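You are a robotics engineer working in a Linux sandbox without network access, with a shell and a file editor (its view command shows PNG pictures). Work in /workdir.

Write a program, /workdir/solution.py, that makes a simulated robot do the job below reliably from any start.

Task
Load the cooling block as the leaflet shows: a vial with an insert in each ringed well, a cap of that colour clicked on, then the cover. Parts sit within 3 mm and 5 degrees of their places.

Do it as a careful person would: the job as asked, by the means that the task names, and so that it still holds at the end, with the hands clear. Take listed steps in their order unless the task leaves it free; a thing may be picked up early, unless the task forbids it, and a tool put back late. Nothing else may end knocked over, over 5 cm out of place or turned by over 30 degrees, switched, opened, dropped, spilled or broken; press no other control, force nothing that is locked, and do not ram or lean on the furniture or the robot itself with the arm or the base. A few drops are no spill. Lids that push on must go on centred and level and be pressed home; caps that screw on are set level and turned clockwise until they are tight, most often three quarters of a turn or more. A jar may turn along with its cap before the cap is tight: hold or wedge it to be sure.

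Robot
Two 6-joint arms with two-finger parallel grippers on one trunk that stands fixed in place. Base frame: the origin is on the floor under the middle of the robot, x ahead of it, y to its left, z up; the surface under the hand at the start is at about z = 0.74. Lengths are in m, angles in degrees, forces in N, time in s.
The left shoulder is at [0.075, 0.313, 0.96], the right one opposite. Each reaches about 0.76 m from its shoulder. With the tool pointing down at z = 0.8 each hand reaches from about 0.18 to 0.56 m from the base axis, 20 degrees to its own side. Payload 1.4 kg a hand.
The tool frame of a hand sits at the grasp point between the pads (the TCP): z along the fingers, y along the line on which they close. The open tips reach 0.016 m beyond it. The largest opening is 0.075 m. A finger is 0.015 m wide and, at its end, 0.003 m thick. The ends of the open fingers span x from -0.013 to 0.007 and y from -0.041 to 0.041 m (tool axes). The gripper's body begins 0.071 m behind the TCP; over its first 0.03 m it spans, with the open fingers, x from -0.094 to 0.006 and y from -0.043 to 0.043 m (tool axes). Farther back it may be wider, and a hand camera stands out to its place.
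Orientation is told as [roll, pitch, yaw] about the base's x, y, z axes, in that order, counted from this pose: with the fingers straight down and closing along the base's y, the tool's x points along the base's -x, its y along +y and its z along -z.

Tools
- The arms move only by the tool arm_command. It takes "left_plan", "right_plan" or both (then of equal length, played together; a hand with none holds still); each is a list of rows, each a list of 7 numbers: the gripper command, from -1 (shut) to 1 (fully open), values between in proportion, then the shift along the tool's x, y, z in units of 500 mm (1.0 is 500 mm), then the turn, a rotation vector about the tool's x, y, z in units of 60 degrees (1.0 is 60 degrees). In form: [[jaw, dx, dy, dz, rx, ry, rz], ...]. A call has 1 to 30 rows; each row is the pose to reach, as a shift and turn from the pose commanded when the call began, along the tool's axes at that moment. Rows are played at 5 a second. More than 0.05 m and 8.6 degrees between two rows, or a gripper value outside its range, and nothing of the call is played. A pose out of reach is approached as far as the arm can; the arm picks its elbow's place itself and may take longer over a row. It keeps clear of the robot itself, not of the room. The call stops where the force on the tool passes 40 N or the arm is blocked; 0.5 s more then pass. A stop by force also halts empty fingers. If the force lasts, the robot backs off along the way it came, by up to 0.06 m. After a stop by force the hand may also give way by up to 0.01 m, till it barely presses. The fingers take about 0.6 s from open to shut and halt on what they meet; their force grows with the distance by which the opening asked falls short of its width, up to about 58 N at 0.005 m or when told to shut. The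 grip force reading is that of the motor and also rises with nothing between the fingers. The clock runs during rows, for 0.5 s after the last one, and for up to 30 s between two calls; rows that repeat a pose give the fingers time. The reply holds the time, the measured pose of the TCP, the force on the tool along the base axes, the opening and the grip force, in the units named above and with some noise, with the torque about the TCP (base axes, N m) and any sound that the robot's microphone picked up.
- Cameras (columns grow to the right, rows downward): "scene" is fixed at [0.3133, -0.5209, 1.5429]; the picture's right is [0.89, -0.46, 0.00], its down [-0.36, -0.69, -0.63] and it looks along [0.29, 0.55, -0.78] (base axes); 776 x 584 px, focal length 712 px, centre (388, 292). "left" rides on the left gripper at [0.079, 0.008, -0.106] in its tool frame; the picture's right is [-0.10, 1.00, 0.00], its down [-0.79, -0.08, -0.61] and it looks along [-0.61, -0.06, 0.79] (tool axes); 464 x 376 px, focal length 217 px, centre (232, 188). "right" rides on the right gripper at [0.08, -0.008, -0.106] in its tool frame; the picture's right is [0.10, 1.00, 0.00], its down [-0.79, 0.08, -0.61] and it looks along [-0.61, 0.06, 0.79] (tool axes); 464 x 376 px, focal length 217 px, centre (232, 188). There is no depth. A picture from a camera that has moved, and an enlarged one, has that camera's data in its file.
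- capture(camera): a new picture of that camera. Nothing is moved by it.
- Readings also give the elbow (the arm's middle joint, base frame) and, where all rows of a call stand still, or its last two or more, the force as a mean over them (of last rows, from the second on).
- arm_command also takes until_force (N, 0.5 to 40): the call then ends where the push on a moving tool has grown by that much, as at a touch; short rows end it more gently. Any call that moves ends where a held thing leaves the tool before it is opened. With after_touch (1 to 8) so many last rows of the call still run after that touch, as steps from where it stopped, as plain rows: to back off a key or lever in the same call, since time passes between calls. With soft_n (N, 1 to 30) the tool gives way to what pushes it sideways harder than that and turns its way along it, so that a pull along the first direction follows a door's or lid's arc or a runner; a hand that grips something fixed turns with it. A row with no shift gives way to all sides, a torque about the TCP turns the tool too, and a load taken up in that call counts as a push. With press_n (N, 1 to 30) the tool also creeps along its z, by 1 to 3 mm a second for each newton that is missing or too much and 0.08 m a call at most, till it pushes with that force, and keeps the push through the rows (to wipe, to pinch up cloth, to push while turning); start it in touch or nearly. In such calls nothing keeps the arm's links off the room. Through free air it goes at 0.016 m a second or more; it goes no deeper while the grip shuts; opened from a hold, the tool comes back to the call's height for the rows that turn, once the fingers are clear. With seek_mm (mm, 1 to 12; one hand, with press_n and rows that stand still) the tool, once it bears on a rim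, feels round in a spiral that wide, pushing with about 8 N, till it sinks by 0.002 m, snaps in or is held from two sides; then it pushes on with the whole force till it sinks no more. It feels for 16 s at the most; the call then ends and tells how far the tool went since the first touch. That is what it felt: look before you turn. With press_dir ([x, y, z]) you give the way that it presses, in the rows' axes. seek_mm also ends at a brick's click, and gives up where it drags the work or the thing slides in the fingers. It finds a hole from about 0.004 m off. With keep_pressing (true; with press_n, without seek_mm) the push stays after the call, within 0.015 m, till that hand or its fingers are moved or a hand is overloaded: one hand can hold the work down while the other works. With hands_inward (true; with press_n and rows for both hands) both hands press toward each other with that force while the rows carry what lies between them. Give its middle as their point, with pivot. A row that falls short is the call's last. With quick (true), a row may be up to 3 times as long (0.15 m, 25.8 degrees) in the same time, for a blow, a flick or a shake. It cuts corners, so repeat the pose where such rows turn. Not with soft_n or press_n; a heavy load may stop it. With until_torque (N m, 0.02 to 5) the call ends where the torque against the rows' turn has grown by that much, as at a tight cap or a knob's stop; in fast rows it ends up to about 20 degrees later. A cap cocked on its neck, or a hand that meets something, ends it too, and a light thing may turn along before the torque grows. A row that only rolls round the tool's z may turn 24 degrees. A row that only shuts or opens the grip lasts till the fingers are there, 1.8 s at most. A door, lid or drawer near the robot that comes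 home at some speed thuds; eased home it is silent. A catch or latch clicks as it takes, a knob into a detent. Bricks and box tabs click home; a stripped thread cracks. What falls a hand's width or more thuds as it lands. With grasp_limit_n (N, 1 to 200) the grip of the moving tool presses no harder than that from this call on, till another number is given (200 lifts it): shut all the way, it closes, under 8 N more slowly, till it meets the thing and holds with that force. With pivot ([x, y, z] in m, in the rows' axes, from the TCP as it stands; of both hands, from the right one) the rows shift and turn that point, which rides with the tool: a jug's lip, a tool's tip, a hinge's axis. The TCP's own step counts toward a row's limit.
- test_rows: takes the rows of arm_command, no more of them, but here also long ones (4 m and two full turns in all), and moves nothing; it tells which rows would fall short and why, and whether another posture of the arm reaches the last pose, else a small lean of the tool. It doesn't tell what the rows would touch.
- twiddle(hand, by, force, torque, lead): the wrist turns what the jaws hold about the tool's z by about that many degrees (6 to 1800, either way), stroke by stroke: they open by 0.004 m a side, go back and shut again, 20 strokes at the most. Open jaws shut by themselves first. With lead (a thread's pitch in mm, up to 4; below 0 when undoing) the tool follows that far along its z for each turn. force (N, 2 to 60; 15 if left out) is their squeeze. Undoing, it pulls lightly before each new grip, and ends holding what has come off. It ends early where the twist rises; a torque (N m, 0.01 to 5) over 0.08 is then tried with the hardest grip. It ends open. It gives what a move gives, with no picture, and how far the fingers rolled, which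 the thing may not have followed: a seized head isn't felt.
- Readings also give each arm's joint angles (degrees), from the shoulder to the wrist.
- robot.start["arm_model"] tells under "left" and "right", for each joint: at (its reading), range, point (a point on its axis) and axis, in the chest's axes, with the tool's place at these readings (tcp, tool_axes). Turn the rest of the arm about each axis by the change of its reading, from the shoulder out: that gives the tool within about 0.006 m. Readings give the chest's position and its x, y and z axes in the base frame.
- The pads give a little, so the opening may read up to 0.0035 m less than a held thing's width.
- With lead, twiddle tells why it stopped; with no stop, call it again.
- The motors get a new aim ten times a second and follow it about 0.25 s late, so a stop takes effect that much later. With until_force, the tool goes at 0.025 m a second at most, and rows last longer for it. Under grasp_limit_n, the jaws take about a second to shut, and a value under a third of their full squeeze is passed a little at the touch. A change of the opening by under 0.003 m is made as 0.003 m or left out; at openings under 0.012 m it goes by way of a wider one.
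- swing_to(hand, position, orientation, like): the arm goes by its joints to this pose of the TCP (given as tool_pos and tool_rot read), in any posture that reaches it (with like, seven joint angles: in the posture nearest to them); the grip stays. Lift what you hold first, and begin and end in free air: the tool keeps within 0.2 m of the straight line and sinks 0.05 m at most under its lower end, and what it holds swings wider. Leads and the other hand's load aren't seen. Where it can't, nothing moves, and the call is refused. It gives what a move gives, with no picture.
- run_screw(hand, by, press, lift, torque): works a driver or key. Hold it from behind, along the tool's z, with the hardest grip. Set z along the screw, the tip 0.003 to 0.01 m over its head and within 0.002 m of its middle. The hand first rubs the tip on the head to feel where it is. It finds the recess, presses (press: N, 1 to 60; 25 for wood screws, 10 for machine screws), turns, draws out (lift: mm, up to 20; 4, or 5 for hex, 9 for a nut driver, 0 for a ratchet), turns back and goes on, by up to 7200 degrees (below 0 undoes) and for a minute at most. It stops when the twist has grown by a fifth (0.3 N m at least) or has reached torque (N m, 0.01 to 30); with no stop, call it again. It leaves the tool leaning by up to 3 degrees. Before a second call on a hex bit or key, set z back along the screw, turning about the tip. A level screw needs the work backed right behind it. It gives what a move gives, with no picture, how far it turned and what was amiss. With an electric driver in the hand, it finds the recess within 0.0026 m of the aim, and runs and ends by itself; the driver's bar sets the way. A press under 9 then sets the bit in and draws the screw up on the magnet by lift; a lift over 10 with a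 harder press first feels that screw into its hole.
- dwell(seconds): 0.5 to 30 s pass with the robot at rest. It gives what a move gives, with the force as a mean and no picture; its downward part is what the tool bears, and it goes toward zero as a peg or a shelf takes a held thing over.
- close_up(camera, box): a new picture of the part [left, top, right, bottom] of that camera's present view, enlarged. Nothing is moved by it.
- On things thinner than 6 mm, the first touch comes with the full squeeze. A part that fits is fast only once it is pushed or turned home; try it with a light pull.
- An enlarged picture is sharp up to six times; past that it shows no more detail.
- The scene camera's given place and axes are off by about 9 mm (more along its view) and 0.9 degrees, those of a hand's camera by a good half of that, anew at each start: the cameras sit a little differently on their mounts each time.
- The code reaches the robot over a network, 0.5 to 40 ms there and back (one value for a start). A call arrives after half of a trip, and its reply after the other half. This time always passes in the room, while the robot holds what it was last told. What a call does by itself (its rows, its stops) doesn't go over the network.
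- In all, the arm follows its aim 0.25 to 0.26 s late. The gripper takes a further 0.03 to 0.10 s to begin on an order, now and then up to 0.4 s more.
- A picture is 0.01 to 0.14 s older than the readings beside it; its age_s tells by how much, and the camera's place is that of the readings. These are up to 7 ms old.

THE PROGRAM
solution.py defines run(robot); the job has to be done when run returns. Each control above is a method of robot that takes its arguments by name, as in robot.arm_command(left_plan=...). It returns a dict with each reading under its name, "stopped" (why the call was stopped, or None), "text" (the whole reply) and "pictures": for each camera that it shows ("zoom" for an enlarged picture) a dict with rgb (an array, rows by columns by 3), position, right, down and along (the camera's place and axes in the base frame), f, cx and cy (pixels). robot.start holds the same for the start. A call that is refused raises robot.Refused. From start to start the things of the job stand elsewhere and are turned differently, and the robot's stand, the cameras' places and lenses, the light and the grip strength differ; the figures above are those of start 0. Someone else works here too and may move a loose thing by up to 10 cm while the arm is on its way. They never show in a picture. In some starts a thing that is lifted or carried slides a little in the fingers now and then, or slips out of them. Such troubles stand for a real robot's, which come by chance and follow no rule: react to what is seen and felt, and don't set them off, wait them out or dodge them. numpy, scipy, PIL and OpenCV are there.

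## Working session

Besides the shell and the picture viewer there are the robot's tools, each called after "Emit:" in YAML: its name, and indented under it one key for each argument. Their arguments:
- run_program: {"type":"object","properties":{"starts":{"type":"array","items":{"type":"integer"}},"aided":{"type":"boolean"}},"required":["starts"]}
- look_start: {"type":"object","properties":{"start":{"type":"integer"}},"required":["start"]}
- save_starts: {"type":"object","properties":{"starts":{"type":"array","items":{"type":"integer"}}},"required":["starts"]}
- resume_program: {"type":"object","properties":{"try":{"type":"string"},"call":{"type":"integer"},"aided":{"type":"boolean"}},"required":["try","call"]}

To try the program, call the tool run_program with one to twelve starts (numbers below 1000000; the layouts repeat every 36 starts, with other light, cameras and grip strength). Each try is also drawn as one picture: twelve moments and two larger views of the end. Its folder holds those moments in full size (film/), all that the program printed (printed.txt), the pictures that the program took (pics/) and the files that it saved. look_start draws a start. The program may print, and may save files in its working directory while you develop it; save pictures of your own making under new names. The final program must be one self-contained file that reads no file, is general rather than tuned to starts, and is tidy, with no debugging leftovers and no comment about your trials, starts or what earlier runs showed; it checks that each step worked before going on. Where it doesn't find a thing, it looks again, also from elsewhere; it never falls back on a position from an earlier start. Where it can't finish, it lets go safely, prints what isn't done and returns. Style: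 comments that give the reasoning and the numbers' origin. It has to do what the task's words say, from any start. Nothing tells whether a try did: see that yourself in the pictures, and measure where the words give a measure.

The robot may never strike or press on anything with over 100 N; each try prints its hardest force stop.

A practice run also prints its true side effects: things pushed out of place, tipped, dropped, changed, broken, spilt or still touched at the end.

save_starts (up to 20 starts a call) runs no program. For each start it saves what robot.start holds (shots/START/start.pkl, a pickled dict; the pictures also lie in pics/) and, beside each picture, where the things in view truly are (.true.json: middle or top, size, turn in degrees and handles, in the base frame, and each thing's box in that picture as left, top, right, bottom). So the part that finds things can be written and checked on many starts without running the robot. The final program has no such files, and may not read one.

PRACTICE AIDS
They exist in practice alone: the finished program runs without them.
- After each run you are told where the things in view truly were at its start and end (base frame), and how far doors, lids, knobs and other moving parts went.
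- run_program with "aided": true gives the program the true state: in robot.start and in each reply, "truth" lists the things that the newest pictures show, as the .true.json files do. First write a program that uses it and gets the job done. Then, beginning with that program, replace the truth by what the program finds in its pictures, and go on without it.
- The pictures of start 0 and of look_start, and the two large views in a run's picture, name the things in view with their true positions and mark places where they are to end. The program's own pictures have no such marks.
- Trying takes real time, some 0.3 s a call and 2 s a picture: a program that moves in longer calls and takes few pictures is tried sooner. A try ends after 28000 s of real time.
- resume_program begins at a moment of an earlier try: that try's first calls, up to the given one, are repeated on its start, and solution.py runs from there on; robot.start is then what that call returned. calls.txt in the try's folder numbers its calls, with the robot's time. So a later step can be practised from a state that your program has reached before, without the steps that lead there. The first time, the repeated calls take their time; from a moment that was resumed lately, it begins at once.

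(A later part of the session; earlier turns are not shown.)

```bash
cd /workdir && cat src/k_job.py | head -420
```

```text
# ---------------------------------------------------------------- the job

ATTEMPTS = 8  # at each step


def pale_in_mouth(view, vial):
    """How pale it is just inside a vial's mouth, where the rim of an insert would be."""
    rim = 3.3 * MM * circle(36)
    rim = rim[rim @ (view.eye - vial.top) < 0]  # its far side isn't hidden by the glass
    points = vial.top + rim[:, None] - np.linspace(0, 3 * MM, 7)[:, None] * UP
    return np.median(sample(view.rgb, view.project(points)).min(2).max(1))


class Job(Lookout):
    """The left hand loads the small parts and the right one the cover, while the other hand's camera watches."""

    def __init__(self, robot):
        super().__init__(robot)
        self.last_seen = None  # where a part went missing or was put down
        self.tried = []  # the tool's poses for the grasps of the present step

    # -- taking and putting down

    def hide_nearer(self, view, part):
        for other in self.bench.parts:
            if other.kind is not COVER and norm(other.middle - view.eye) < norm(part.middle - view.eye) - 12 * MM:
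                view.hide(apply(other.T, other.hull()), 0.5 * MM)

    def lose(self, part, why):
        self.last_seen = part.middle
        self.bench.failures.append(part.middle)
        if part in self.bench.parts:
            self.bench.parts.remove(part)
        raise Trouble(why)

    def look_at(self, arm, grasp, near):
        """Finds a part again from the hand above it, and tells whether the grasp still suits it."""
        part, kind = grasp.part, grasp.part.kind
        view = self.look(arm, part.middle, 0.11 if kind is COVER else 0.07)
        anchored = kind is not COVER and self.anchor(arm, view, part.middle)
        self.hide_nearer(view, part)
        first = Part(kind, part.T, self.bench)
        height = 2.5 * MM if near and not anchored else 0.5 * MM  # only from near does its size tell its distance
        fit = part.refit(view, height)
        self.log("look", part.kind.name, anchored, fit.share, fit.visible, difference(fit.T, first.T) * 1000)
        if kind is not COVER and not near:  # from near, the fingers or a rail may hide what tells its ends apart
            turned = first.reversed().refit(view, height)
            self.log("reversed", turned.evidence - fit.evidence)
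            fit = turned if turned.evidence > fit.evidence + 10 else fit
        if fit.share < 0.55:
            if kind is not COVER and not anchored and self.bench.ground(first.middle) > TABLE_Z:
                self.forget_board()
            self.lose(part, "it isn't where it was")
        part.T = fit.T
        if kind is not COVER:  # it rests where it did, so a change of height is the arm's error
            lift = (first.middle[2] - part.middle[2]) * UP
            part.T = shifted(part.T, lift)
            arm.trust(view, shifted(view.camera, lift))
        return part.axis @ first.axis > 0 and grasp.gap() > -1.5 * MM

    def pick(self, arm, grasp):
        """Takes a part, unless a closer look shows that it needs another grasp; tells whether it did."""
        part, kind = grasp.part, grasp.part.kind
        self.log("== pick", kind.name, "az", azimuth_of(grasp.tool) / DEG, "lean", lean_of(grasp.tool) / DEG, grasp.opening,
                 grasp.pad * 1000, "gap", grasp.gap() * 1000, "cost", grasp.cost)
        self.tried.append(grasp.tool)
        self.make_room(arm, grasp.tool)
        arm.opening = grasp.opening
        arm.travel(shifted(grasp.tool, 25 * MM * UP))
        if not self.look_at(arm, grasp, near=False):
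            return False
        hover = arm.above(grasp.tool, max(part.top[2], part.prism().top) + 5 * MM)
        arm.move(shifted(hover, (arm.tool[2, 3] - hover[2, 3]) * UP), hover, step=8 * MM)
        if not self.look_at(arm, grasp, near=True):
            return False
        arm.settle(shifted(grasp.tool, (hover[2, 3] - grasp.tool[2, 3]) * UP), 1.5 * MM, 4 * MM)
        arm.move(grasp.tool, step=6 * MM, touching=True)
        if arm.tool[2, 3] > grasp.tool[2, 3] + 5 * MM:
            self.lose(part, "the fingers met something on the way down")
        arm.settle(grasp.tool, 1.2 * MM, 1.0 * MM, tries=2)
        self.log("at grasp", difference(grasp.tool, arm.tool) * 1000)
        # The grip on anything as thin as an insert ignores the limit, so it is eased by asking for less.
        arm.set_jaws(grasp.width - (2.7 if grasp.width < 8 * MM else 4.5) * MM, 6, grasp_limit_n=kind.force)
        self.log("grip", arm.width * 1000)
        if not arm.gripping or arm.width > grasp.width + 2 * MM:
            self.lose(part, "the jaws didn't close on it")
        arm.held, arm.grip, arm.snapped = part, grasp.grip_at(arm.tool), False
        self.bench.parts.remove(part)
        arm.move(shifted(arm.tool, 22 * MM * UP), step=3 * MM, touching=True)  # slowly out of its hole
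        return True

    def let_go(self, arm):
        part, arm.held = arm.held, None
        self.last_seen = apply(arm.tool @ arm.grip, part.kind.length / 2 * UP)
        arm.set_jaws(max(arm.width, 2 * part.kind.radius) + 10 * MM)
        arm.move(shifted(arm.tool, 30 * MM * UP), step=6 * MM)

    def spots(self, arm):
        """Places on the free mat between the robot and the block."""
        side = np.sign(arm.shoulder[1])
        places = ((0.34, 0.12), (0.32, 0.08), (0.33, 0.0), (0.32, 0.2), (0.32, 0.32), (0.33, -0.08))
        return [np.array([x, self.bench.block[1, 3] + side * y, TABLE_Z]) for x, y in places]

    def set_down(self, arm):
        """Puts the held part on the mat, so that it can be taken in a better way."""
        T = way_down(arm, arm.held, arm.grip, lean_of(arm.tool), self.spots(arm))
        if T is None:
            raise Trouble("there is no place to put it down")
        self.log("set down", T[:3, 3] * 1000, "az", azimuth_of(T) / DEG, "lean", lean_of(T) / DEG, (T @ arm.grip)[:3, 2])
        self.make_room(arm, T)
        arm.travel(T)
        arm.move(shifted(T, 8 * MM * UP), step=8 * MM)
        arm.touch_down(T)
        self.log("down", difference(arm.tool, T) * 1000)
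        self.let_go(arm)

    def plan(self, arm, parts, mouth, host):
        """The cheapest grasp on any of these parts, and whether the part can go straight from it into its place."""
        def way(grasp, stage):
            if stage < 2:
                return way_in(arm, grasp.part, grasp.grip, mouth, host, strain=stage)
            return way_down(arm, grasp.part, grasp.grip, lean_of(grasp.tool), self.spots(arm), worst=stage - 2)

        grasps = [grasp for part in parts for grasp in grasps_for(arm, part)]
        for grasp in grasps if self.tried else ():  # what has failed once isn't simply tried again
            changes = [difference(T, grasp.tool) for T in self.tried]
            grasp.cost += 2 * sum(norm(change[:3]) < 15 * MM and norm(change[3:]) < 15 * DEG for change in changes)
        grasps.sort(key=lambda grasp: grasp.cost)
        best, least = None, np.inf
        for stage, extra in enumerate((0, 4, 10, 16, 22)):
            for grasp in grasps:
                if grasp.cost + extra >= least:
                    break
                if way(grasp, stage) is not None and arm.reaches(grasp.tool):
                    best, least = (grasp, stage < 2), grasp.cost + extra
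        if not best:
            self.lose(parts[0], "there is no way to take it")
        return best

    def fetch(self, arm, kind, mouth, host):
        """Takes a part so that it can go into its place; one that lies badly for that goes by way of the mat."""
        for _ in range(6):
            parts, self.last_seen = self.find(kind, self.last_seen), None
            grasp, direct = self.plan(arm, parts, mouth, host)
            if self.pick(arm, grasp):
                if direct:
                    return
                self.set_down(arm)
        raise Trouble("it couldn't be taken the right way up")

    # -- putting in

    def measure(self, arm, mouth, host):
        """Finds the held part, and the vial that it goes to, from both hands."""
        part = arm.held
        if not arm.gripping:
            raise Trouble("it has left the hand")
        part.T = arm.tool @ arm.grip
        apart = norm(part.at(0) - mouth)
        views = self.look_both(arm, (mouth + part.at(part.kind.grip_height / 2)) / 2 - 5 * MM * UP,
                               0.11 if part.kind is COVER else 0.047 + apart / 2)
        part.T = arm.tool @ arm.grip
        for view in views:
            self.hide_nearer(view, part)
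        unhidden = [view.hidden for view in views]
        for view in views if part.kind is INSERT else ():  # the vial's rim would pass for its foot
            view.hide(apply(host.T, host.kind.surface(2 * MM)), 1 * MM)
        fit = part.fit_held(views, arm.tool)
        self.log("held", fit.shares, fit.visible, difference(inverse(arm.tool) @ fit.T, arm.grip) * 1000)
        if part.kind is not COVER and part.at(0)[2] > mouth[2] + 10 * MM:  # both its ends are in sight
            turned = part.reversed().fit_held(views, arm.tool)
            self.log("reversed", turned.evidence - fit.evidence)
            fit = turned if turned.evidence > fit.evidence + 20 else fit
        # Among the cover's many edges, four points in ten find one by chance; it must do better than that in each view.
        if fit.share < 0.45 or (part.kind is COVER and fit.shares.min() < 0.5):
            raise Trouble("it doesn't show in the hand as it should")
        part.T, arm.grip = fit.T, inverse(arm.tool) @ fit.T
        if not part.upright:
            raise Trouble("it isn't upright in the hand")
        if host and part.at(0)[2] > mouth[2] - 2 * MM:  # a vial has some play in its well
            for view, hidden in zip(views, unhidden):
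                view.hidden = hidden | view.shadow(apply(part.T, part.hull()))
            freedom = motions(np.eye(3), [0.3 * MM, 0.3 * MM, 0], [1 * DEG, 1 * DEG, 0])
            host.T = host.squared(host.at(0))
            fit = fit_outline(host, host.T, views, freedom, host.at(9 * MM), 2 * MM)
            self.log("vial", fit.shares, fit.visible, difference(fit.T, host.T) * 1000)
            if fit.share < 0.35:
                raise Trouble("the vial doesn't show in its well")
            host.T = fit.T

    def tool_to_put(self, arm, foot):
        return arm.held.squared(foot) @ inverse(arm.grip)

    def guide(self, arm, mouth, host):
        """Brings the held part's foot past the rim of its place.

        The arm comes to rest about 0.7 mm off however often it is corrected, which is more than the
        parts' play. So it tries: aimed 6 mm past the rim it presses with a few newtons at most, and
        the pictures tell whether the part went in.
        """
        part = arm.held
        for _ in range(30):
            self.measure(arm, mouth, host)
            mouth = host.top if host else mouth
            low, high = np.array(part.rim_heights()) - mouth[2]
            off = norm(flat(part.at(0) - mouth))
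            self.log("error", (part.at(0) - mouth) * 1000, "turn", difference(part.T, part.squared(mouth))[3:] / DEG)
            if high < -2.5 * MM and off < 3.5 * MM:
                self.log("in")
                return mouth
            over, touch, inside = (self.tool_to_put(arm, mouth + z * MM * UP) for z in (3, 1, -6))
            if low < 0.5 * MM:
                arm.move(shifted(arm.tool, (3 * MM - low) * UP), over, step=2 * MM)
            if off < 2.2 * MM and low < 7 * MM:
                arm.move(touch, inside, step=1.5 * MM, touching=True)
            elif low > 7 * MM:  # a large correction is checked before the way down
                arm.move(shifted(over, (low - 3 * MM) * UP), *[over] * (off < 8 * MM), step=6 * MM)
            elif low >= 0.5 * MM:
                arm.move(over, step=3 * MM)
        raise Trouble("it doesn't go in")

    def press_home(self, arm, host):
        """Pushes the held cap on, a little harder each time, till it is heard or seen to snap."""
        q, point = arm.q, arm.held.top
        for force in (6, 12, 16, 19, 22, 25, 28):
            try:
                arm.push(q, point, [force - 2, force])
            except Trouble:  # the robot may take the pressing arm for blocked, and then ends the push itself
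                if arm.snapped:
                    return
                raise
            self.log("push", force, arm.snapped)
            if arm.snapped:
                break
        else:
            self.measure(arm, host.top, host)
            arm.snapped = arm.held.at(0)[2] < host.top[2] - 7.4 * MM  # a loose cap stops at 7 mm
        arm.push(arm.q, point, [force / 2, 0])
        if not arm.snapped:
            raise Trouble("it didn't snap on")

    def deliver(self, arm, mouth, host):
        part = arm.held
        arm.rise()
        self.watch(self.other(arm))
        ways = (way_in(arm, part, arm.grip, mouth, host, strain) for strain in range(3))
        T = next((T for T in ways if T is not None), None)
        if T is None:
            raise Trouble("as it is held it can't be put in")
        self.log("way in: az", azimuth_of(T) / DEG, "lean", lean_of(T) / DEG)
        arm.travel(T)
        mouth = self.guide(arm, mouth, host)
        home = self.tool_to_put(arm, mouth - depth_for(part, arm.tool, arm.grip) * UP)
        if part.kind in CAPS.values():
            self.press_home(arm, host)
        elif part.kind is COVER:
            arm.touch_down(home)
        else:
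            arm.move(home, step=3 * MM, touching=True)
        self.log("down", ((arm.tool @ arm.grip)[:3, 3] - mouth) * 1000)
        self.let_go(arm)

    # -- checking

    def place_of(self, kind, colour):
        """The middle of the rim that a part goes past, and the vial whose rim that is."""
        if kind is COVER:
            return self.bench.block[:3, 3], None
        if kind is VIAL:
            return apply(self.bench.block, WELLS[self.bench.rings[colour]]), None
        return self.loaded[colour][0].top, self.loaded[colour][0]

    def confirm(self, arm, kind, colour):
        """Looks whether a part sits in its place, and notes it if so."""
        bench = self.bench
        mouth, host = self.place_of(kind, colour)
        if kind is COVER:
            part = Cover(shifted(bench.block, -kind.depth * UP), bench)
        else:  # a vial stands on its well's floor, an insert on its vial's; a cap's skirt reaches down over the neck
            sunk = {VIAL: mouth[2] - HOLE_FLOOR_Z, INSERT: 42.5 * MM}.get(kind, kind.depth)
            well = apply(bench.block, WELLS[bench.rings[colour]])
            part = Part(kind, axis_frame(UP, flat(well) + (mouth[2] - sunk) * UP), bench)
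        views = self.look_both(arm, part.at(kind.length - 20 * MM), 0.08 if kind is COVER else 0.048)
        if kind is INSERT:
            self.log("insert shows", pale_in_mouth(views[0], host))
            seen = pale_in_mouth(views[0], host) > 125  # of 255; amber glass gives under 90, an insert about 220
        else:
            sign = part.knob() if kind is COVER else part  # the cover's own edges are too faint to be sure of
            for view in views:
                self.hide_nearer(view, sign)
            fit = sign.fit(views, 0.5, 0.7 * MM)
            off = difference(fit.T, sign.T)
            self.log("placed", fit.shares, fit.visible, off * 1000)
            if kind is VIAL:
                self.log("empty shows", pale_in_mouth(views[0], Part(kind, fit.T, bench)))
            # A vial's play lets it lean by 2 degrees, which moves its cap by 1.5 mm.
            seen = fit.share > 0.55 and norm(off[:2]) < 3 * MM and abs(off[2]) < 2 * MM and norm(off[3:]) < 4 * DEG
            if seen and kind in CAPS.values() and not arm.snapped:  # it only lies on the vial: it must be taken again
                bench.parts = [other for other in bench.parts if other.kind is not kind] + [Part(kind, fit.T, bench)]
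                return False
        if seen:
            bench.parts = [other for other in bench.parts
                           if other.kind is not kind or norm(other.middle - part.middle) > 10 * MM] + [part]
            self.loaded.setdefault(colour, []).append(part)
            self.last_seen = None
        return seen

    def recover(self, arm, kind, colour, put_down):
        """Brings the hand into free air after a mishap; tells whether the part has got to its place even so."""
        if arm.held and (arm.snapped or not arm.gripping):
            self.let_go(arm)
        elif not arm.held:
            arm.set_jaws(max(arm.width + 4 * MM, 2 * kind.radius + 6 * MM))
        arm.rise()
        self.follow_block(self.other(arm))
        if arm.held:
            if put_down:
                self.set_down(arm)
            return False
        self.bench.astray.add(kind)
        mouth = self.place_of(kind, colour)[0]
        above = mouth + 1.7 * kind.length * UP  # the part may have come to lie askew there
        arm.travel(pose(leaning(bearing(mouth - arm.shoulder), 35 * DEG), above))
        return self.confirm(arm, kind, colour)

    def complete(self, name, kind, colour=None):
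        """One step of the leaflet, tried till it shows as done."""
        arm = self.right if kind is COVER else self.left
        arm.snapped, self.tried, self.vain_searches = False, [], 0
        for attempt in range(ATTEMPTS):
            try:
                if attempt and self.recover(arm, kind, colour, put_down=attempt % 2 == 0):
                    return
                if not arm.held:
                    self.fetch(arm, kind, *self.place_of(kind, colour))
                self.deliver(arm, *self.place_of(kind, colour))
                if self.confirm(arm, kind, colour):
                    return
                print(f"{name}: it doesn't show in its place")
            except (Trouble, self.robot.Refused) as trouble:
                print(f"{name}: {trouble}")
                self.log("TROUBLE", name, trouble)
            if self.vain_searches == 3:
                break
        raise Trouble(f"{attempt + 1} attempts failed")

    def prepare(self):
        for _ in range(3):
            try:
                self.get_bearings()
                break
            except (Trouble, self.robot.Refused) as trouble:
                print(f"measuring: {trouble}")
        else:
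            raise Trouble("the block couldn't be measured")
        self.survey_for_cover(self.beside_block(0, -0.2))
        self.watch(self.right)

    def inspect(self):
        """Looks through the cover, from both hands, whether all caps still show in their places."""
        views = self.look_both(self.right, self.bench.block[:3, 3] + 15 * MM * UP, 0.08)
        for colour in CAP_COLOURS:
            cap = self.loaded[colour][-1]
            points = apply(cap.T, cap.kind.surface(2 * MM, 2 * MM))
            share = max(has_colour(sample(view.rgb, view.project(points)), colour, 0.45).mean() for view in views)
            self.log("inspect", colour, share)
            if share < 0.4:
                raise Trouble(f"the {colour} cap doesn't show in its place under the cover")

    def finish(self):
        """Puts down what a hand still holds, and takes both hands away."""
        for arm in (self.right, self.left):
            for step in ([self.set_down] if arm.held else []) + [self.park]:
                try:
                    step(arm)
                except (Trouble, self.robot.Refused) as trouble:
                    print(f"clearing the {arm.side} hand: {trouble}")


def steps():
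    """The leaflet's order: all vials, all inserts, all caps, the cover.

    The red well is the nearest to the left hand, so it comes last: the hand needn't reach over its vial.
    """
    colours = ("yellow", "green", "red")
    return ([(f"the vial in the {colour} well", VIAL, colour) for colour in colours] +
            [(f"the insert in the {colour} well", INSERT, colour) for colour in colours] +
            [(f"the {colour} cap", CAPS[colour], colour) for colour in colours] + [("the cover", COVER, None)])


def run(robot):
    job, to_do = Job(robot), steps()
    try:
        job.prepare()
        while to_do:
            job.complete(*to_do[0])
            to_do.pop(0)
        job.inspect()
        print("The block is loaded and covered.")
    except (Trouble, robot.Refused) as trouble:
        print(f"Stopped: {trouble}. Not done: {'; '.join(step[0] for step in to_do) or 'the final check'}.")
    finally:
        job.finish()
```

```bash
cd /workdir && cat src/i_grasps.py src/j_lookout.py
```

```text
# ---------------------------------------------------------------- choosing grasps

# Spots between the pads (x, z in mm) to lay on a part's axis, and what speaks against each.
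# The last two lie near the tip's corners, for thin parts that lie on the table.
PAD_SPOTS = {(1, 13): 0.0, (3.5, 13): 1.0, (0, 10): 1.5, (-4, 14): 1.0, (3, 14): 1.5}
# At about 28 degrees of lean the fingers are narrowest about a standing part, the camera sees
# its foot and the arm reaches the far wells. Beyond the limits the hand's body meets the table.
BEST_LEAN, LEAST_LEAN, MOST_LEAN = 28 * DEG, -47 * DEG, 56 * DEG
# To press with 16 N at 35 degrees of lean, the aim must lead by 20 degrees; there the robot takes the arm for blocked.
PRESSING_LEANS = np.array([34, 39, 42]) * DEG


def lean_of(tool):
    return np.arctan2(tool[:3, 2] @ np.cross(tool[:3, 1], UP), -tool[2, 2])


def azimuth_of(tool):
    return bearing(tool[:3, 1]) - np.pi / 2


def holding(grip, axis, foot, azimuth):
    """The tool's pose, turned towards azimuth, that gives a held part this axis and foot."""
    R = basis(axis, heading(azimuth + np.pi / 2)) @ basis(grip[:3, 2], np.array([0.0, 1.0, 0.0])).T
    return pose(R, foot - R @ grip[:3, 3])


def by_its_ends(grip):
    return abs(grip[1, 2]) > 0.7


class Grasp:
    """A way to take a part: the hand's azimuth and lean, the spare opening, the pads' spot, the height on the part.

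    A part that lies at the limit of the reach may be met at a skew; the closing jaws turn it square.
    """

    def __init__(self, part, azimuth, lean, spare, spot, height, skew):
        self.part, self.axes, self.skew, self.cost = part, leaning(azimuth, lean), skew, 0.0
        self.pad = np.array([spot[0], 0, spot[1]]) * MM
        self.ends = abs(self.axes[:, 1] @ part.axis) > 0.7
        kind = part.kind
        self.width, self.height = (kind.length, kind.length / 2) if self.ends else (2 * kind.radius, height)
        self.opening = self.width + spare + 22 * MM * np.tan(abs(skew))

    @property
    def tool(self):
        """The tool's pose, for the part as it is now known to be."""
        axis, side = self.part.axis, self.axes[:, 1]
        along = (side @ axis) * axis
        R = turn(UP * self.skew) @ turn(turn_between(side, unit(along if self.ends else side - along))) @ self.axes
        return pose(R, self.part.at(self.height) - R @ self.pad)

    def grip_at(self, tool):
        """The part's pose in the tool's axes once the jaws have closed there, and have centred it."""
        grip = inverse(tool) @ nudged(self.part.T, np.r_[0 * UP, self.skew * UP], self.part.at(self.height))
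        grip[1, 3] -= apply(grip, self.height * UP)[1]
        return grip

    @property
    def grip(self):
        return self.grip_at(self.tool)

    def gap(self):
        return self.part.bench.clearance(apply(self.tool, hand_points(self.opening)), without=[self.part])


def grasps_for(arm, part):
    """The grasps on a part that keep clear of all else, each with a cost for how far it is from the usual one."""
    kind, natural = part.kind, bearing(part.middle - arm.shoulder)
    heights = {kind.grip_height if part.axis[2] > -0.2 else kind.length - kind.grip_height: 0}
    if abs(part.axis[2]) > 0.7:
        ways, spots = [(swing * DEG, 0.0) for swing in range(-100, 101, 10)], list(PAD_SPOTS)[:2]
        leans = (10, 20, 24, 28, 32, 36, 40, 44, 48) if part.axis[2] > 0 else (-35, 35, 45)
        leans = (-35, -20, 0, 10, 20, 28, 36, 44) if part.slanted else leans
    else:  # across it, or by its ends where it lies too close along something
        swings, spots = wrap(bearing(part.axis) - natural + np.arange(4) * np.pi / 2), list(PAD_SPOTS)
        ways = [(swing, 0.0) for swing in swings] + [(swing, -np.sign(swing) * 18 * DEG) for swing in swings[::2]]
        leans = (-35, -20, 0, 20, 28, 35, 40, 45)
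        if kind in (VIAL, INSERT):  # its usual grip may lie against something
            heights = {0.15 * kind.length: 5, 0.5 * kind.length: 3, 0.85 * kind.length: 3, **heights}
    grasps = []
    for (swing, skew), lean, spare, spot, height in itertools.product(ways, leans, (10, 6), spots, heights):
        if abs(swing + skew) < 108 * DEG:
            grasp = Grasp(part, natural + swing, lean * DEG, spare * MM, spot, height, skew)
            grasp.cost = ((abs(swing) / 60 + abs(lean * DEG - BEST_LEAN) / 12 + abs(skew) / 6) / DEG + (10 - spare) / 3
                          + PAD_SPOTS[spot] + heights[height] + 8 * abs(grasp.tool[2, 1]))
            grasps.append(grasp)
    hands = {opening: hand_points(opening) for opening in {grasp.opening for grasp in grasps}}
    gaps = part.bench.clearance(np.array([apply(grasp.tool, hands[grasp.opening]) for grasp in grasps]), without=[part])
    for grasp, gap in zip(grasps, gaps):  # a few times the arm's scatter is room enough
        grasp.cost += np.interp(gap / MM, [-1, 0, 2, 4.5], [30, 7, 2.5, 0])
    return [grasp for grasp, gap in zip(grasps, gaps) if gap > -1 * MM]


def depth_for(part, tool, grip):
    """How far a held part can go in before the fingertips meet the rim."""
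    if part.kind not in (VIAL, INSERT):
        return part.kind.depth
    hand = hand_points(2 * part.kind.radius)
    tips = apply(tool, hand[hand[:, 2] > 0])[:, 2].min()
    return min(part.kind.depth, tips - (tool @ grip)[2, 3] - 1.5 * MM)


def way_in(arm, part, grip, mouth, host, strain):
    """A pose of the tool that holds the part at its place's mouth, and can take it in from there; or None.

    The hand keeps near the arm's own direction, which leaves room for the other hand to watch, and the
    elbow stays well bent: stretched, the arm scatters twice as much. Strains 1 and 2 ask less of both.
    """
    natural = bearing(mouth - arm.shoulder)
    if part.kind is COVER:
        tools = [part.squared(mouth) @ pose(turn(UP * half), 0 * UP) @ inverse(grip) for half in (0, np.pi)]
        tools = [T for T in tools if abs(wrap(azimuth_of(T) - natural - 10 * DEG)) < (30, 55, 62)[strain] * DEG]
    else:
        swings = [] if by_its_ends(grip) else (5, -5, 15, -15, -30, -45, -60)
        tools = [holding(grip, UP, mouth, natural + swing * DEG) for swing in swings]
    hand = hand_points(2 * part.kind.radius + 8 * MM)
    most_lean = PRESSING_LEANS[strain] if part.kind in CAPS.values() else MOST_LEAN
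    bend = (36, 25, 14)[strain] * DEG
    for T in tools:
        if not (12 - 2 * strain) * DEG < lean_of(T) < most_lean:
            return None
        depth = depth_for(part, T, grip)
        gap = part.bench.clearance(apply(T, hand) - depth * UP, without=[part, host])
        if depth > 0.4 * part.kind.depth and gap > 2 * MM and arm.reaches(T, bend, CLEAR_Z - mouth[2]):
            return T
    return None


def ways_down(arm, part, grip, lean, spot):
    """Ranked poses of the tool that set a held part down at a spot.

    The best stand it up; it may be let go at a slant from which it rights itself. The next lay it
    across the arm's direction, where it can be taken from either end. The last keeps the hand's lean.
    """
    kind, natural = part.kind, bearing(spot - arm.shoulder)
    ways = [(2, pose(leaning(natural, lean), spot))]
    if kind is COVER:
        ways += [(0, part.squared(spot) @ pose(turn(UP * half), 0 * UP) @ inverse(grip)) for half in (0, np.pi)]
    elif not by_its_ends(grip):
        swings = [natural + swing * DEG for swing in (0, -30, 30, -60, 60, -85, 85)]
        goals = [(0, azimuth, np.pi / 2 + share * kind.topples_at) for share in (0, 0.2, -0.2, 0.4, -0.4)
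                 for azimuth in swings if kind.topples_at > 10 * DEG]
        goals += [(1, azimuth, end + slant * DEG) for slant in (0, 10, -10)
                  for azimuth in swings[-2:] for end in (0, np.pi)]
        ways += [(rank, holding(grip, np.cos(rise) * heading(azimuth) + np.sin(rise) * UP, spot, azimuth))
                 for rank, azimuth, rise in goals]
    for rank, T in ways:
        if LEAST_LEAN < lean_of(T) < MOST_LEAN:
            body = apply(T @ grip, part.hull())
            yield rank, shifted(T, spot - flat(body.mean(0)) - body[:, 2].min() * UP)


def way_down(arm, part, grip, lean, spots, worst=2):
    """The best of these ways, up to this rank, that is in reach and keeps clear of other things; or None."""
    hand = hand_points((part.kind.length if by_its_ends(grip) else 2 * part.kind.radius) + 10 * MM)
    ways = [way for spot in spots for way in ways_down(arm, part, grip, lean, spot)]
    # Among equals, those come last that bring the wrist over towards the other arm.
    ways.sort(key=lambda way: (way[0], (wrist_of(way[1]) - way[1][:3, 3])[1] / arm.shoulder[1] < -0.2))
    for rank, T in ways:
        points = np.r_[apply(T, hand), apply(T @ grip, part.hull())]
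        tips_clear = points[:, 2].min() > TABLE_Z - (2 if rank < 2 else 20) * MM  # it falls by what they lack
        points[:, 2] = np.maximum(points[:, 2], TABLE_Z + 5 * MM)
        if rank <= worst and tips_clear and part.bench.clearance(points, without=[part]) > 10 * MM and arm.reaches(T):
            return T
    return None

# ---------------------------------------------------------------- finding things

# Middles of the patches that are searched, from the block: ahead, and towards the side where the thing is laid out.
# Each search covers 0.3 m square.
SEARCH_PLACES = ((0, 0.2), (-0.07, 0.13), (-0.07, 0.28), (0.03, 0.02), (0.04, 0.3), (-0.2, 0.14), (-0.18, -0.08),
                 (-0.2, 0.36), (0, -0.17))
# The stances in which each arm is measured: the TCP's place from the block's top, and the hand's swing and lean
# in degrees. They span the postures in which that arm will work.
STANCES = {"left": [((-0.05, 0.06, 0.12), 0, 20), ((-0.03, 0, 0.08), -15, 32), ((-0.03, 0.03, 0.08), 25, 28),
                    ((-0.18, 0.12, 0.08), 0, 20), ((0, 0.22, 0.08), -45, 25), ((-0.05, 0.2, 0.16), -25, 5)],
           "right": [((-0.1, -0.1, 0.18), 0, 10), ((-0.08, -0.07, 0.13), 0, 25), ((-0.05, -0.17, 0.14), 25, 10),
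                     ((-0.03, 0, 0.1), -15, 34), ((-0.08, -0.05, 0.1), 20, 30)]}


class Lookout:
    """The two hands as cameras, and what they have found."""

    def __init__(self, robot):
        self.robot = robot
        self.left, self.right = Arm(robot, "left"), Arm(robot, "right")
        self.bench = Bench()
        self.loaded = {}  # for each colour, the parts that are in its well, from the bottom up
        self.watcher = None  # the arm that is parked to watch the block
        self.vain_searches = 0

    def log(self, *a):
        pass

    def other(self, arm):
        return self.right if arm is self.left else self.left

    def beside_block(self, x, y):
        return flat(self.bench.block[:3, 3]) + [x, y, TABLE_Z]

    # -- placing the cameras

    def visit(self, arm, point, swing, lean):
        """Swings the TCP to a point, turned by swing from the arm's own direction and leaning as the reach needs."""
        for more in (0, 5, 10, 15, 20):
            T = pose(leaning(bearing(point - arm.shoulder) + swing * DEG, (lean + more) * DEG), point)
            if arm.joints_for(T) is not None:
                self.make_room(arm, T)
                try:
                    self.leave_for(arm, T)
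                    return True
                except self.robot.Refused:
                    break
        return False

    def leave_for(self, arm, T):
        if arm is self.watcher:
            self.watcher = None
        arm.rise()
        arm.swing(T)

    def park(self, arm):
        """High up before its own shoulder, out of the way."""
        self.leave_for(arm, pose(leaning(0, 15 * DEG), [0.36, 1.1 * arm.shoulder[1], 0.96]))

    def make_room(self, arm, T):
        """Parks the other arm if this one would come near it at T; the wrists' motors stand far out."""
        other = self.other(arm).tool
        hands = np.linalg.norm(apply(T, OPEN_HAND)[:, None] - apply(other, OPEN_HAND), axis=2).min()
        if hands < 0.08 or norm(wrist_of(T) - wrist_of(other)) < 0.29:
            self.park(self.other(arm))

    def watch(self, arm):
        """Parks a hand low beside the block, where it sees the wells from another side than the working hand."""
        if self.watcher is not arm:
            side = np.sign(arm.shoulder[1])
            for azimuth in -side * np.array([35, 50, 65, 80]) * DEG:  # farther round if the block stands near the trunk
                point = self.beside_block(0, 0) - 0.192 * heading(azimuth - side * 2 * DEG) + 0.106 * UP
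                T = pose(leaning(azimuth, 33 * DEG), point)
                if arm.joints_for(T, bend=15 * DEG) is not None:
                    break
            self.make_room(arm, T)
            self.leave_for(arm, T)
            arm.set_jaws(FULL_OPENING)  # clears its camera's view
            self.sight(arm)
            self.watcher = arm

    def views_of(self, arm, middle, half):
        """Pictures of a place from three sides."""
        ahead = heading(bearing(middle - arm.shoulder))
        views = []
        for side in (0, -1, 1):
            point = middle + 0.17 * UP - 0.02 * ahead + side * 0.06 * np.cross(UP, ahead)
            if self.visit(arm, point, -25 * side, 3) or self.visit(arm, point - 0.06 * ahead, -20 * side, 10):
                views.append(self.look(arm, middle, half))
        return views

    def look(self, arm, point, half):
        """A close-up in which what either hand covers is marked as hidden."""
        view = arm.look(point, half)
        self.other(arm).hide_hand(view, self.other(arm).tool)
        return view

    # -- the block and the arms' errors

    def spot_block(self, arm, about):
        """Looks down from high up till the block's wells and its three rings show.

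        Gives its pose and rings, and the view with the camera's pose as that block shows it.
        """
        side = np.sign(arm.shoulder[1])
        for x, y in ((-0.07, 0.12), (-0.09, 0.0), (-0.05, 0.22), (-0.15, 0.05)):
            point = np.array([about[0] + x, about[1] + side * y, 0.95])
            for across in (-0.12, 0.0, -0.24) if self.visit(arm, point, 5 * side, 5) else ():
                middle = np.array([point[0] + 0.08, point[1] + side * across, BLOCK_TOP_Z])
                view = self.look(arm, middle, 0.16)
                found = find_block(view, middle, 0.16)
                if found:
                    block, spots, wells = found
                    arm.trust(view, camera_from_spots(view, spots, wells, block))
                    view = self.look(arm, block[:3, 3], 0.09)
                    camera = register(view, block, slack=6 * MM)
                    if camera is not None:
                        view.camera = camera
                        rings = ring_colours(view, block)
                        if len(set(rings.values())) == 3:
                            return block, rings, view
                    arm.bias = np.eye(4)
        raise Trouble("the block with its three rings wasn't found")

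    def sight(self, arm):
        """One sighting of the block for the arm's error model; tells whether there was one."""
        block = self.bench.block
        for half in (0.09, 0.13) if arm.sightings else (0.13, 0.1, 0.17):
            view = self.look(arm, block[:3, 3], half)
            found = find_block(view, block[:3, 3], 0.16) if len(arm.sightings) < 4 else None
            if found:  # the model may still miss by more than a well's pitch
                guess, spots, wells = found
                view.camera = camera_from_spots(view, spots, wells * np.sign(guess[:3, 0] @ block[:3, 0]), block)
            view.camera = self.registered(view, 6 * MM)
            if view.camera is not None:
                arm.learn(view.q, view.camera)
                if len(arm.sightings) < 4:
                    arm.cast = arm.cast * colour_cast(view, block)
                return True
        self.log("no sighting", arm.side)
        return False

    def registered(self, view, slack):
        """The true pose of a view's camera as the block shows it; None if the block doesn't show where it should."""
        bench, first, hidden = self.bench, view.camera, view.hidden
        for part in bench.parts + [arm.held for arm in (self.left, self.right) if arm.held]:
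            if part.kind is not COVER:
                view.hide(apply(part.T, part.hull()), 1.0 * MM)
        view.camera = camera = register(view, bench.block, bench.rings.values(), slack)
        agree = camera is not None and rings_agree(view, bench.block, bench.rings)
        view.camera, view.hidden = first, hidden
        return camera if agree else None

    def find_fingers(self, arm):
        """Finds where the fingertips truly are before the camera; tells whether they showed."""
        view = arm.look(apply(arm.tool, np.array([0, 0, 8 * MM])), 0.052)
        view.camera, view.hidden[:] = arm.mount, 0
        freedom = motions(np.eye(3), [5 * MM] * 3, [0, 0, 0.4 * DEG])
        fit = fit_outline(Fingers(arm.width), np.eye(4), [view], freedom, np.zeros(3), 11 * MM)
        self.log("fingers", arm.side, fit.share, difference(fit.T, np.eye(4)) * 1000)
        if fit.share > 0.7:
            arm.seat = inverse(fit.T) @ arm.mount
        return fit.share > 0.7

    def calibrate(self, arm):
        """Shows the arm the block from several stances, coming lower as its errors become known."""
        fingers = False
        for offset, swing, lean in STANCES[arm.side]:
            point = self.bench.block[:3, 3] + offset
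            point[2] = max(point[2], 0.93 - 0.04 * len(arm.sightings))
            if self.visit(arm, point, swing, lean):
                self.sight(arm)
                fingers = fingers or (lean > 20 and self.find_fingers(arm))  # leaning, they show against the leaflet
        if len(arm.sightings) < 3 or not fingers:
            raise Trouble(f"the {arm.side} hand's true place couldn't be measured")

    def get_bearings(self):
        """Finds the block, and measures both arms against it."""
        bench = self.bench
        for arm in (self.right, self.left):
            arm.sightings, arm.errors = [], 0 * arm.errors
        self.park(self.right)
        bench.block, bench.rings, view = self.spot_block(self.left, (0.51, 0.0))  # the middle of what both arms reach
        self.left.learn(view.q, view.camera)
        self.calibrate(self.left)
        bench.block = self.left.rebase() @ bench.block
        bench.wall_x = bench.block[0, 3] + 0.095
        self.log("block", bench.block[:3, 3] * 1000, bearing(bench.block[:3, 0]) / DEG, len(self.left.sightings))
        self.calibrate(self.right)

    def follow_block(self, arm):
        """Makes sure of the block's place; if it has been moved, what stands in it has gone with it."""
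        bench = self.bench
        self.watch(arm)
        if self.registered(self.look(arm, bench.block[:3, 3], 0.09), 3 * MM) is not None:
            return
        block, rings, view = self.spot_block(arm, bench.block[:3, 3])
        block = arm.camera_at(view.q)[0] @ inverse(view.camera) @ block
        turned = 0 if rings == bench.rings else np.pi  # its frame may have come out the other way round
        block = pose(turn(UP * (bearing(block[:3, 0]) + turned)), flat(block[:3, 3]) + BLOCK_TOP_Z * UP)
        self.log("block moved", difference(block, bench.block) * 1000)
        for part in sum(self.loaded.values(), []):
            part.T = block @ inverse(bench.block) @ part.T
        bench.block, arm.bias = block, np.eye(4)

    def look_both(self, arm, point, half):
        """Close-ups of a point over the block from both hands, each placed by the wells that it shows."""
        views, placed = [], 0
        for camera_arm in (arm, self.other(arm)):
            view = self.look(camera_arm, point, half)
            camera = self.registered(view, 3 * MM)
            if camera is None:
                camera = self.registered(view, 7 * MM)
            if camera is not None:
                camera_arm.trust(view, camera)
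                placed += 1
            else:
                self.log("no registration", camera_arm.side)
            views.append(view)
        if not placed:
            raise Trouble("the block isn't where it was")
        return views

    # -- the loose things

    def loose(self, kind):
        return [part for part in self.bench.parts if part.kind is kind and part not in sum(self.loaded.values(), [])]

    def anchor(self, arm, view, point):
        """Places a view of a point on or beside the block or the board by that; tells whether it showed."""
        board = self.bench.board
        if self.bench.block_prisms()[0].beside(point) < 15 * MM:
            camera = self.registered(view, 5 * MM)
            if camera is not None:
                arm.trust(view, camera)
            return camera is not None
        if not board or board.prisms()[0].beside(point) > 30 * MM:
            return False
        freedom = motions(np.eye(3), [3 * MM, 3 * MM, 1.5 * MM], [0.3 * DEG, 0.3 * DEG, 1.2 * DEG])
        fit = fit_outline(board, board.T, [view], freedom, board.T[:3, 3], 9 * MM)
        self.log("board", fit.share, fit.visible, difference(fit.T, board.T) * 1000)
        if fit.share < 0.5 or fit.agree.sum() < 40:
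            return False
        arm.trust(view, board.T @ inverse(fit.T) @ view.camera)
        return True

    def forget_board(self):
        """Strikes out the board and all that was noted on it."""
        bench = self.bench
        if bench.board:
            plate, bench.board = bench.board.prisms()[0], None
            bench.parts = [part for part in bench.parts if part.kind is COVER or plate.beside(part.middle) > 0]

    def survey(self, middle):
        """Looks for the missing small parts round middle. If the board is there, all on and near it is noted anew."""
        bench, half = self.bench, 0.15
        views = self.views_of(self.left, middle, half + 0.02)
        if not views:
            return
        board = find_board(views, middle, half + 0.01)
        if board:
            self.forget_board()
            bench.board = board
        if not bench.board:  # without its rails, nothing on it could be told or reached safely
            return
        board_nearer = board and norm(board.T[:3, 3] - middle) < norm(bench.block[:3, 3] - middle)
        for view in views:
            view.by_block = camera = self.registered(view, 5 * MM)
            if board and (board_nearer or camera is None):
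                by_board, share = seen_from(board, view)
                camera = by_board if share > 0.5 else camera
            view.camera = view.camera if camera is None else camera
        for kind, count in STOCK.items():
            for part in self.loose(kind):
                if board and np.abs(part.middle - middle)[:2].max() < half - 0.02:
                    bench.parts.remove(part)
            missing = count - sum(part.kind is kind for part in bench.parts)
            if missing > 0:
                search = Search(bench, kind, views, middle)
                bench.parts += search.find(middle, half, missing, propped=kind in bench.astray)
        self.log("survey", middle, bool(board), [(p.kind.name, round(p.axis[2], 2), p.middle.round(3).tolist())
                                                 for kind in STOCK for p in self.loose(kind)])

    def survey_for_cover(self, middle):
        views = self.views_of(self.right, middle + 0.04 * UP, 0.19)
        for view in views if COVER in self.bench.astray else ():
            camera = self.registered(view, 5 * MM)
            view.camera = view.camera if camera is None else camera
        cover = find_cover(views, middle, 0.17, self.bench) if views else None
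        self.bench.parts += [cover] if cover else []
        self.log("cover", middle, cover and (cover.T[:3, 3] * 1000, bearing(cover.T[:3, 0]) / DEG, np.arccos(cover.axis[2]) / DEG))

    def find(self, kind, last_seen=None):
        """The loose parts of a kind. If there is none, the table is searched from the likeliest place outwards."""
        bench = self.bench
        # The small parts are laid out to the block's left and the cover to its right; either may have been moved.
        side, survey = (-1, self.survey_for_cover) if kind is COVER else (1, self.survey)
        # A repeated search looks from a little elsewhere.
        aside = 0.03 * heading(2.4 * self.vain_searches) * (self.vain_searches > 0)
        places = [self.beside_block(x, side * y) + aside for x, y in SEARCH_PLACES]
        for middle in places:
            if kind is not COVER and not bench.board:
                survey(middle)
        if last_seen is not None:
            survey(flat(last_seen) + TABLE_Z * UP)
        for middle in places:
            if not self.loose(kind):
                survey(middle)
        if not self.loose(kind):
            self.vain_searches += 1
            bench.failures = []  # those places get another chance, as nothing else is left
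            raise Trouble(f"no {kind.name} was found")
        return self.loose(kind)
```

```bash
cd /workdir && cat lg.py t45.py dev.py harness.py; grep -n "TROUBLE\|== pick\|set down\|way in" runs/035_start294/log.txt | cut -c1-220
```

```text
import sys,re,glob
d=sorted(glob.glob(f'runs/*_start{sys.argv[1]}'))[-1] if sys.argv[1].isdigit() else sys.argv[1]
a,b=(int(sys.argv[2]),int(sys.argv[3])) if len(sys.argv)>3 else (0,10**9)
skip=sys.argv[4] if len(sys.argv)>4 else 'XXXX'
for l in open(d+'/log.txt'):
    m=re.match(r'\[(\d+)\]',l)
    if m and not a<=int(m.group(1))<=b: continue
    if re.search(skip,l): continue
    print(re.sub(r'\s+',' ',l).replace('[ ','[').replace(' ]',']')[:200])
import sys,pickle
from harness import Replay
r=Replay(sys.argv[1]); side=sys.argv[4] if len(sys.argv)>4 else 'left'
for i in range(int(sys.argv[2])-1,int(sys.argv[3])):
    n,kw,rep=r.log[i]
    if isinstance(rep,tuple): print(i+1,n,rep); continue
    plan=kw.get(side+'_plan')
    print(i+1,n,rep.get('clock'),'asked',plan and round((plan[-1][0]+1)*37.5,1),len(plan or []),'width',rep.get(side+'_width'),'F',rep.get(side+'_finger_force'),{k:v for k,v in kw.items() if 'plan' not in k and k not in('box','like','position','orientation')},rep.get('stopped'),rep.get('heard'))
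"""dev wrapper: logging, overlays, checkpoints"""
import traceback,time,os,re,pickle,copyreg,builtins
import numpy as np,cv2
import core,harness,viz
np.set_printoptions(precision=2,suppress=True,linewidth=200)
KINDS={k.name:k for k in [*core.STOCK,core.COVER,core.KNOB]}
def kind(n): return KINDS[n]
copyreg.pickle(core.Kind,lambda k:(kind,(k.name,)))
def fmt(a):
    if isinstance(a,(float,np.floating)): return f'{a:.3g}' if abs(a)<1 else f'{a:.1f}'
    return re.sub(r'np.float\d+\(([-\d.e]+)\)',lambda m:f'{float(m.group(1)):.3g}',str(a))
def hook(robot,out='.'):
    f=open(out+'/log.txt','w')
    def log(self,*a): print(f'[{getattr(robot,"n",0)}]',*map(fmt,a),file=f,flush=True)
    core.Lookout.log=log
    if not hasattr(core,'_fo'): core._fo=core.fit_outline; core._cf=core.Cover.fit
    os.makedirs(out+'/fits',exist_ok=True); cnt=[0]
    def show(shape,fit,views):
        ims=[viz.draw(v,[(shape.outline(fit.T,v)[0],(0,255,255))],1.5) for v in views]; cnt[0]+=1
        cv2.imwrite(f'{out}/fits/{getattr(robot,"n",0):04d}_{cnt[0]:03d}.jpg',np.hstack(ims)[...,::-1],[cv2.IMWRITE_JPEG_QUALITY,80])
    def fit_outline(shape,T,views,*a,**k):
        fit=core._fo(shape,T,views,*a,**k)
        if len(views)<=2 and not isinstance(shape,(core.Board,core.Cover)): show(shape,fit,views)
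        return fit
    def cfit(self,views,*a,**k):
        fit=core._cf(self,views,*a,**k); show(self,fit,views); return fit
    core.fit_outline=fit_outline; core.Cover.fit=cfit
    return f
def bind(job,r):
    job.robot=job.left.robot=job.right.robot=r
def dump(job,r,k):
    bind(job,None); pickle.dump((job,k),open(f'ck_{k}_{r.n}.pkl','wb')); bind(job,r)
def run(robot,ck=None,steps=None,then=None):
    r=harness.Logged(robot); f=hook(r); data=record(r); t0=time.time(); job=None
    try:
        if ck:
            job,k0=pickle.load(open(ck,'rb')); bind(job,r); r.n=int(ck.split('_')[-1][:-4])
        else:
            job=core.Job(r); job.prepare(); k0=0
        if then: then(job,r)
        for k,step in enumerate(core.steps()):
            if k<k0 or (steps is not None and k not in steps): continue
            dump(job,r,k); job.log('#### step',k,step[0],round(time.time()-t0)); job.complete(*step)
        if steps is None: job.inspect()
        print('done',r.n,round(time.time()-t0))
    except Exception: print(traceback.format_exc()[-500:]); traceback.print_exc(file=f)
    finally:
        try:
            if job: job.finish()
        except Exception: print(traceback.format_exc()[-300:])
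        r.save(); f.close(); pickle.dump(data,open('fits.pkl','wb'))

# ---- a data set of fits, for tuning offline
import copy
def record(robot):
    data=[]; depth=[0]
    if not hasattr(core,'_orig'): core._orig={(c,n):c.__dict__[n] for c,n in ((core.Part,'fit'),(core.Part,'fit_held'),(core.Cover,'fit_held'),(core.View,'__init__'))}
    def init(self,*a): core._orig[core.View,'__init__'](self,*a); self.call=(robot.n,a[2] if len(a)>2 else 1.0)
    core.View.__init__=init
    def wrap(cls,name,f):
        def g(self,views,*a,**k):
            import sys
            who=sys._getframe(1).f_code.co_name
            before=copy.copy(self); before.bench=copy.copy(self.bench); before.bench.parts=[]; before.bench.board=copy.copy(self.bench.board)
            vs=[(v.call,v.camera.copy(),np.packbits(v.hidden>0)) for v in views]
            depth[0]+=1
            try: fit=f(self,views,*a,**k)
            finally: depth[0]-=1
            if not depth[0] and who in ('look_at','measure','confirm'): data.append(dict(n=robot.n,who=who,name=name,part=before,views=vs,a=a,k=k,fit=fit))
            return fit
        setattr(cls,name,g)
    for (c,n),f in core._orig.items():
        if c is not core.View: wrap(c,n,f)
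    wrap(core.Cover,'fit',core.Cover.fit)
    return data
def views_of(replay,item):
    vs=[]
    for call,cam,hid in item['views']:
        call,cast=call if isinstance(call,tuple) else (call,1.0)
        v=core.View(replay.reply(call-1)['pictures']['zoom'],cam,cast); v.hidden=np.unpackbits(hid)[:v.hidden.size].reshape(v.hidden.shape); vs.append(v)
    return vs

# ---- faked troubles
def fake_run(robot,plans):
    """plans: list of dicts step -> fake; chosen by a counter file so that a batch tries them all"""
    import zlib
    key=zlib.crc32(robot.start['pictures']['left']['rgb'].tobytes())
    for k in range(1000):
        try: os.close(os.open(f'/workdir/v/fake_{k}',os.O_CREAT|os.O_EXCL)); break
        except FileExistsError: pass
    plan=plans[k%len(plans)]; print('fakes',k,plan)
    complete,travel=core.Job.complete,core.Arm.travel; state=dict(k=-1,drop=None)
    def comp(self,name,kind,colour=None):
        state['k']+=1; what=plan.get(state['k']); b=self.bench
        if what:
            self.log('FAKE',what)
            if what[0]=='drop': state['drop']=what[1]
            else:
                x=np.array([what[1],what[2],0,0,0,what[3]*core.DEG])
                if what[0]=='board':
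                    plate=b.board.prisms()[0]; c=b.board.T[:3,3].copy()
                    for p in b.parts:
                        if plate.beside(p.middle)<0: p.T=core.nudged(p.T,x,c)
                    b.board.T=core.nudged(b.board.T,x,c)
                elif what[0]=='block':
                    c=b.block[:3,3].copy()
                    for p in sum(self.loaded.values(),[]): p.T=core.nudged(p.T,x,c)
                    b.block=core.nudged(b.block,x,c)
                else:
                    for p in self.loose(kind): p.T=core.nudged(p.T,x)
        return complete(self,name,kind,colour)
    def trav(self,T):
        if self.held and state['drop'] is not None:
            share,state['drop']=state['drop'],None
            travel(self,core.nudged(self.tool,core.difference(T,self.tool)*share))
            o=self.opening; self.set_jaws(o+0.012); self.set_jaws(o)
            self.aim,self.aim_known=self.read,False
            raise core.Trouble('FAKE: the held thing left the tool')
        travel(self,T)
    core.Job.complete,core.Arm.travel=comp,trav
    try: run(robot)
    finally: core.Job.complete,core.Arm.travel=complete,travel
"""dev only: logs calls, so that a try can be replayed offline"""
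import pickle,time,zlib,cv2,numpy as np
def pack(r):
    if not isinstance(r,dict) or not r.get('pictures'): return r
    r=dict(r); r['pictures']={k:{**p,'rgb':None} for k,p in r['pictures'].items()}; return r
class Logged:
    def __init__(s,robot):
        s._r=robot; s.Refused=robot.Refused; s.start=robot.start; s.log=[]; s.n=0
    def __getattr__(s,name):
        def call(**kw):
            s.n+=1
            try: r=getattr(s._r,name)(**kw)
            except s.Refused as e:
                s.log.append((name,kw,('refused',str(e)))); raise
            s.log.append((name,kw,pack(r))); return r
        return call
    def save(s,extra=None): pickle.dump((s.start,s.log,extra),open('calls.pkl','wb'))
class Refused(Exception): pass
class Replay:
    Refused=Refused
    def __init__(s,d):
        import glob
        s.d=d; s.start,s.log,s.extra=pickle.load(open(d+'/calls.pkl','rb')); s.n=0
        s.files=[f for f in sorted(glob.glob(d+'/pics/*.png'),key=lambda f:int(f.split('/')[-1].split('_')[0])) if not f.split('/')[-1].startswith('000_')]
        s.files=s.files[len(s.files)-sum(len(r.get('pictures') or {}) for _,_,r in s.log if isinstance(r,dict)):]
        k=0; s.index={}
        for i,(n,kw,r) in enumerate(s.log):
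            if isinstance(r,dict) and r.get('pictures'): s.index[i]=s.files[k]; k+=1
    def reply(s,i):
        n,kw,r=s.log[i]
        if isinstance(r,tuple): raise Refused(r[1])
        if i in s.index:
            r=dict(r); r['pictures']={k:{**p,'rgb':cv2.imread(s.index[i])[...,::-1].copy()} for k,p in r['pictures'].items()}
        return r
    def __getattr__(s,name):
        def call(**kw):
            if s.n>=len(s.log) or s.log[s.n][0]!=name: raise EOFError(f'replay diverged at {s.n}: {name}')
            s.n+=1; return s.reply(s.n-1)
        return call
8:[66] == pick vial az -1.5 lean 28.0 0.0247 [ 1.  0. 13.] gap 25.7 cost 0.00778
16:[75] way in: az -22.4 lean 29.1
17:[79] TROUBLE the vial in the yellow well FAKE: the held thing left the tool
21:[99] == pick vial az -8.3 lean 28.0 0.0247 [ 1.  0. 13.] gap 18.9 cost 0.0248
29:[115] way in: az -22.4 lean 29.1
42:[130] == pick vial az -13.2 lean 28.0 0.0247 [ 1.  0. 13.] gap 17.0 cost 0.025
50:[141] way in: az -28.1 lean 29.6
63:[156] == pick vial az -98.0 lean 40.0 0.0247 [ 1.  0. 13.] gap 3.6 cost 6.2
69:[166] set down [346.97 157.58 771.27] az 32.4 lean -43.4 [-0.1  -0.06  0.99]
70:[168] TROUBLE the vial in the red well the left arm was stopped: row 14 (row 14: joint 4 at its end (1 is at the shoulder); short by 0.004 m and 3.0 degrees)
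71:[169] TROUBLE the vial in the red well as it is held it can't be put in
72:[170] set down [346.97 157.58 771.27] az 32.4 lean -43.4 [-0.1  -0.06  0.99]
73:[173] TROUBLE the vial in the red well the left arm was stopped: row 8 (row 8: joint 4 at its end (1 is at the shoulder); short by 0.006 m and 6.0 degrees)
74:[174] TROUBLE the vial in the red well as it is held it can't be put in
75:[175] set down [346.97 157.58 771.27] az 32.4 lean -43.4 [-0.1  -0.06  0.99]
76:[178] TROUBLE the vial in the red well the left arm was stopped: row 6 (row 6: joint 4 at its end (1 is at the shoulder); short by 0.008 m and 6.0 degrees)
77:[179] TROUBLE the vial in the red well as it is held it can't be put in
78:[180] set down [346.97 157.58 771.27] az 32.4 lean -43.4 [-0.1  -0.06  0.99]
79:[183] TROUBLE the vial in the red well the left arm was stopped: row 4 (row 4: joint 4 at its end (1 is at the shoulder); short by 0.003 m and 3.0 degrees)
80:[184] TROUBLE the vial in the red well as it is held it can't be put in
90:[186] set down [346.97 157.58 771.27] az 32.4 lean -43.4 [-0.1  -0.06  0.99]
```

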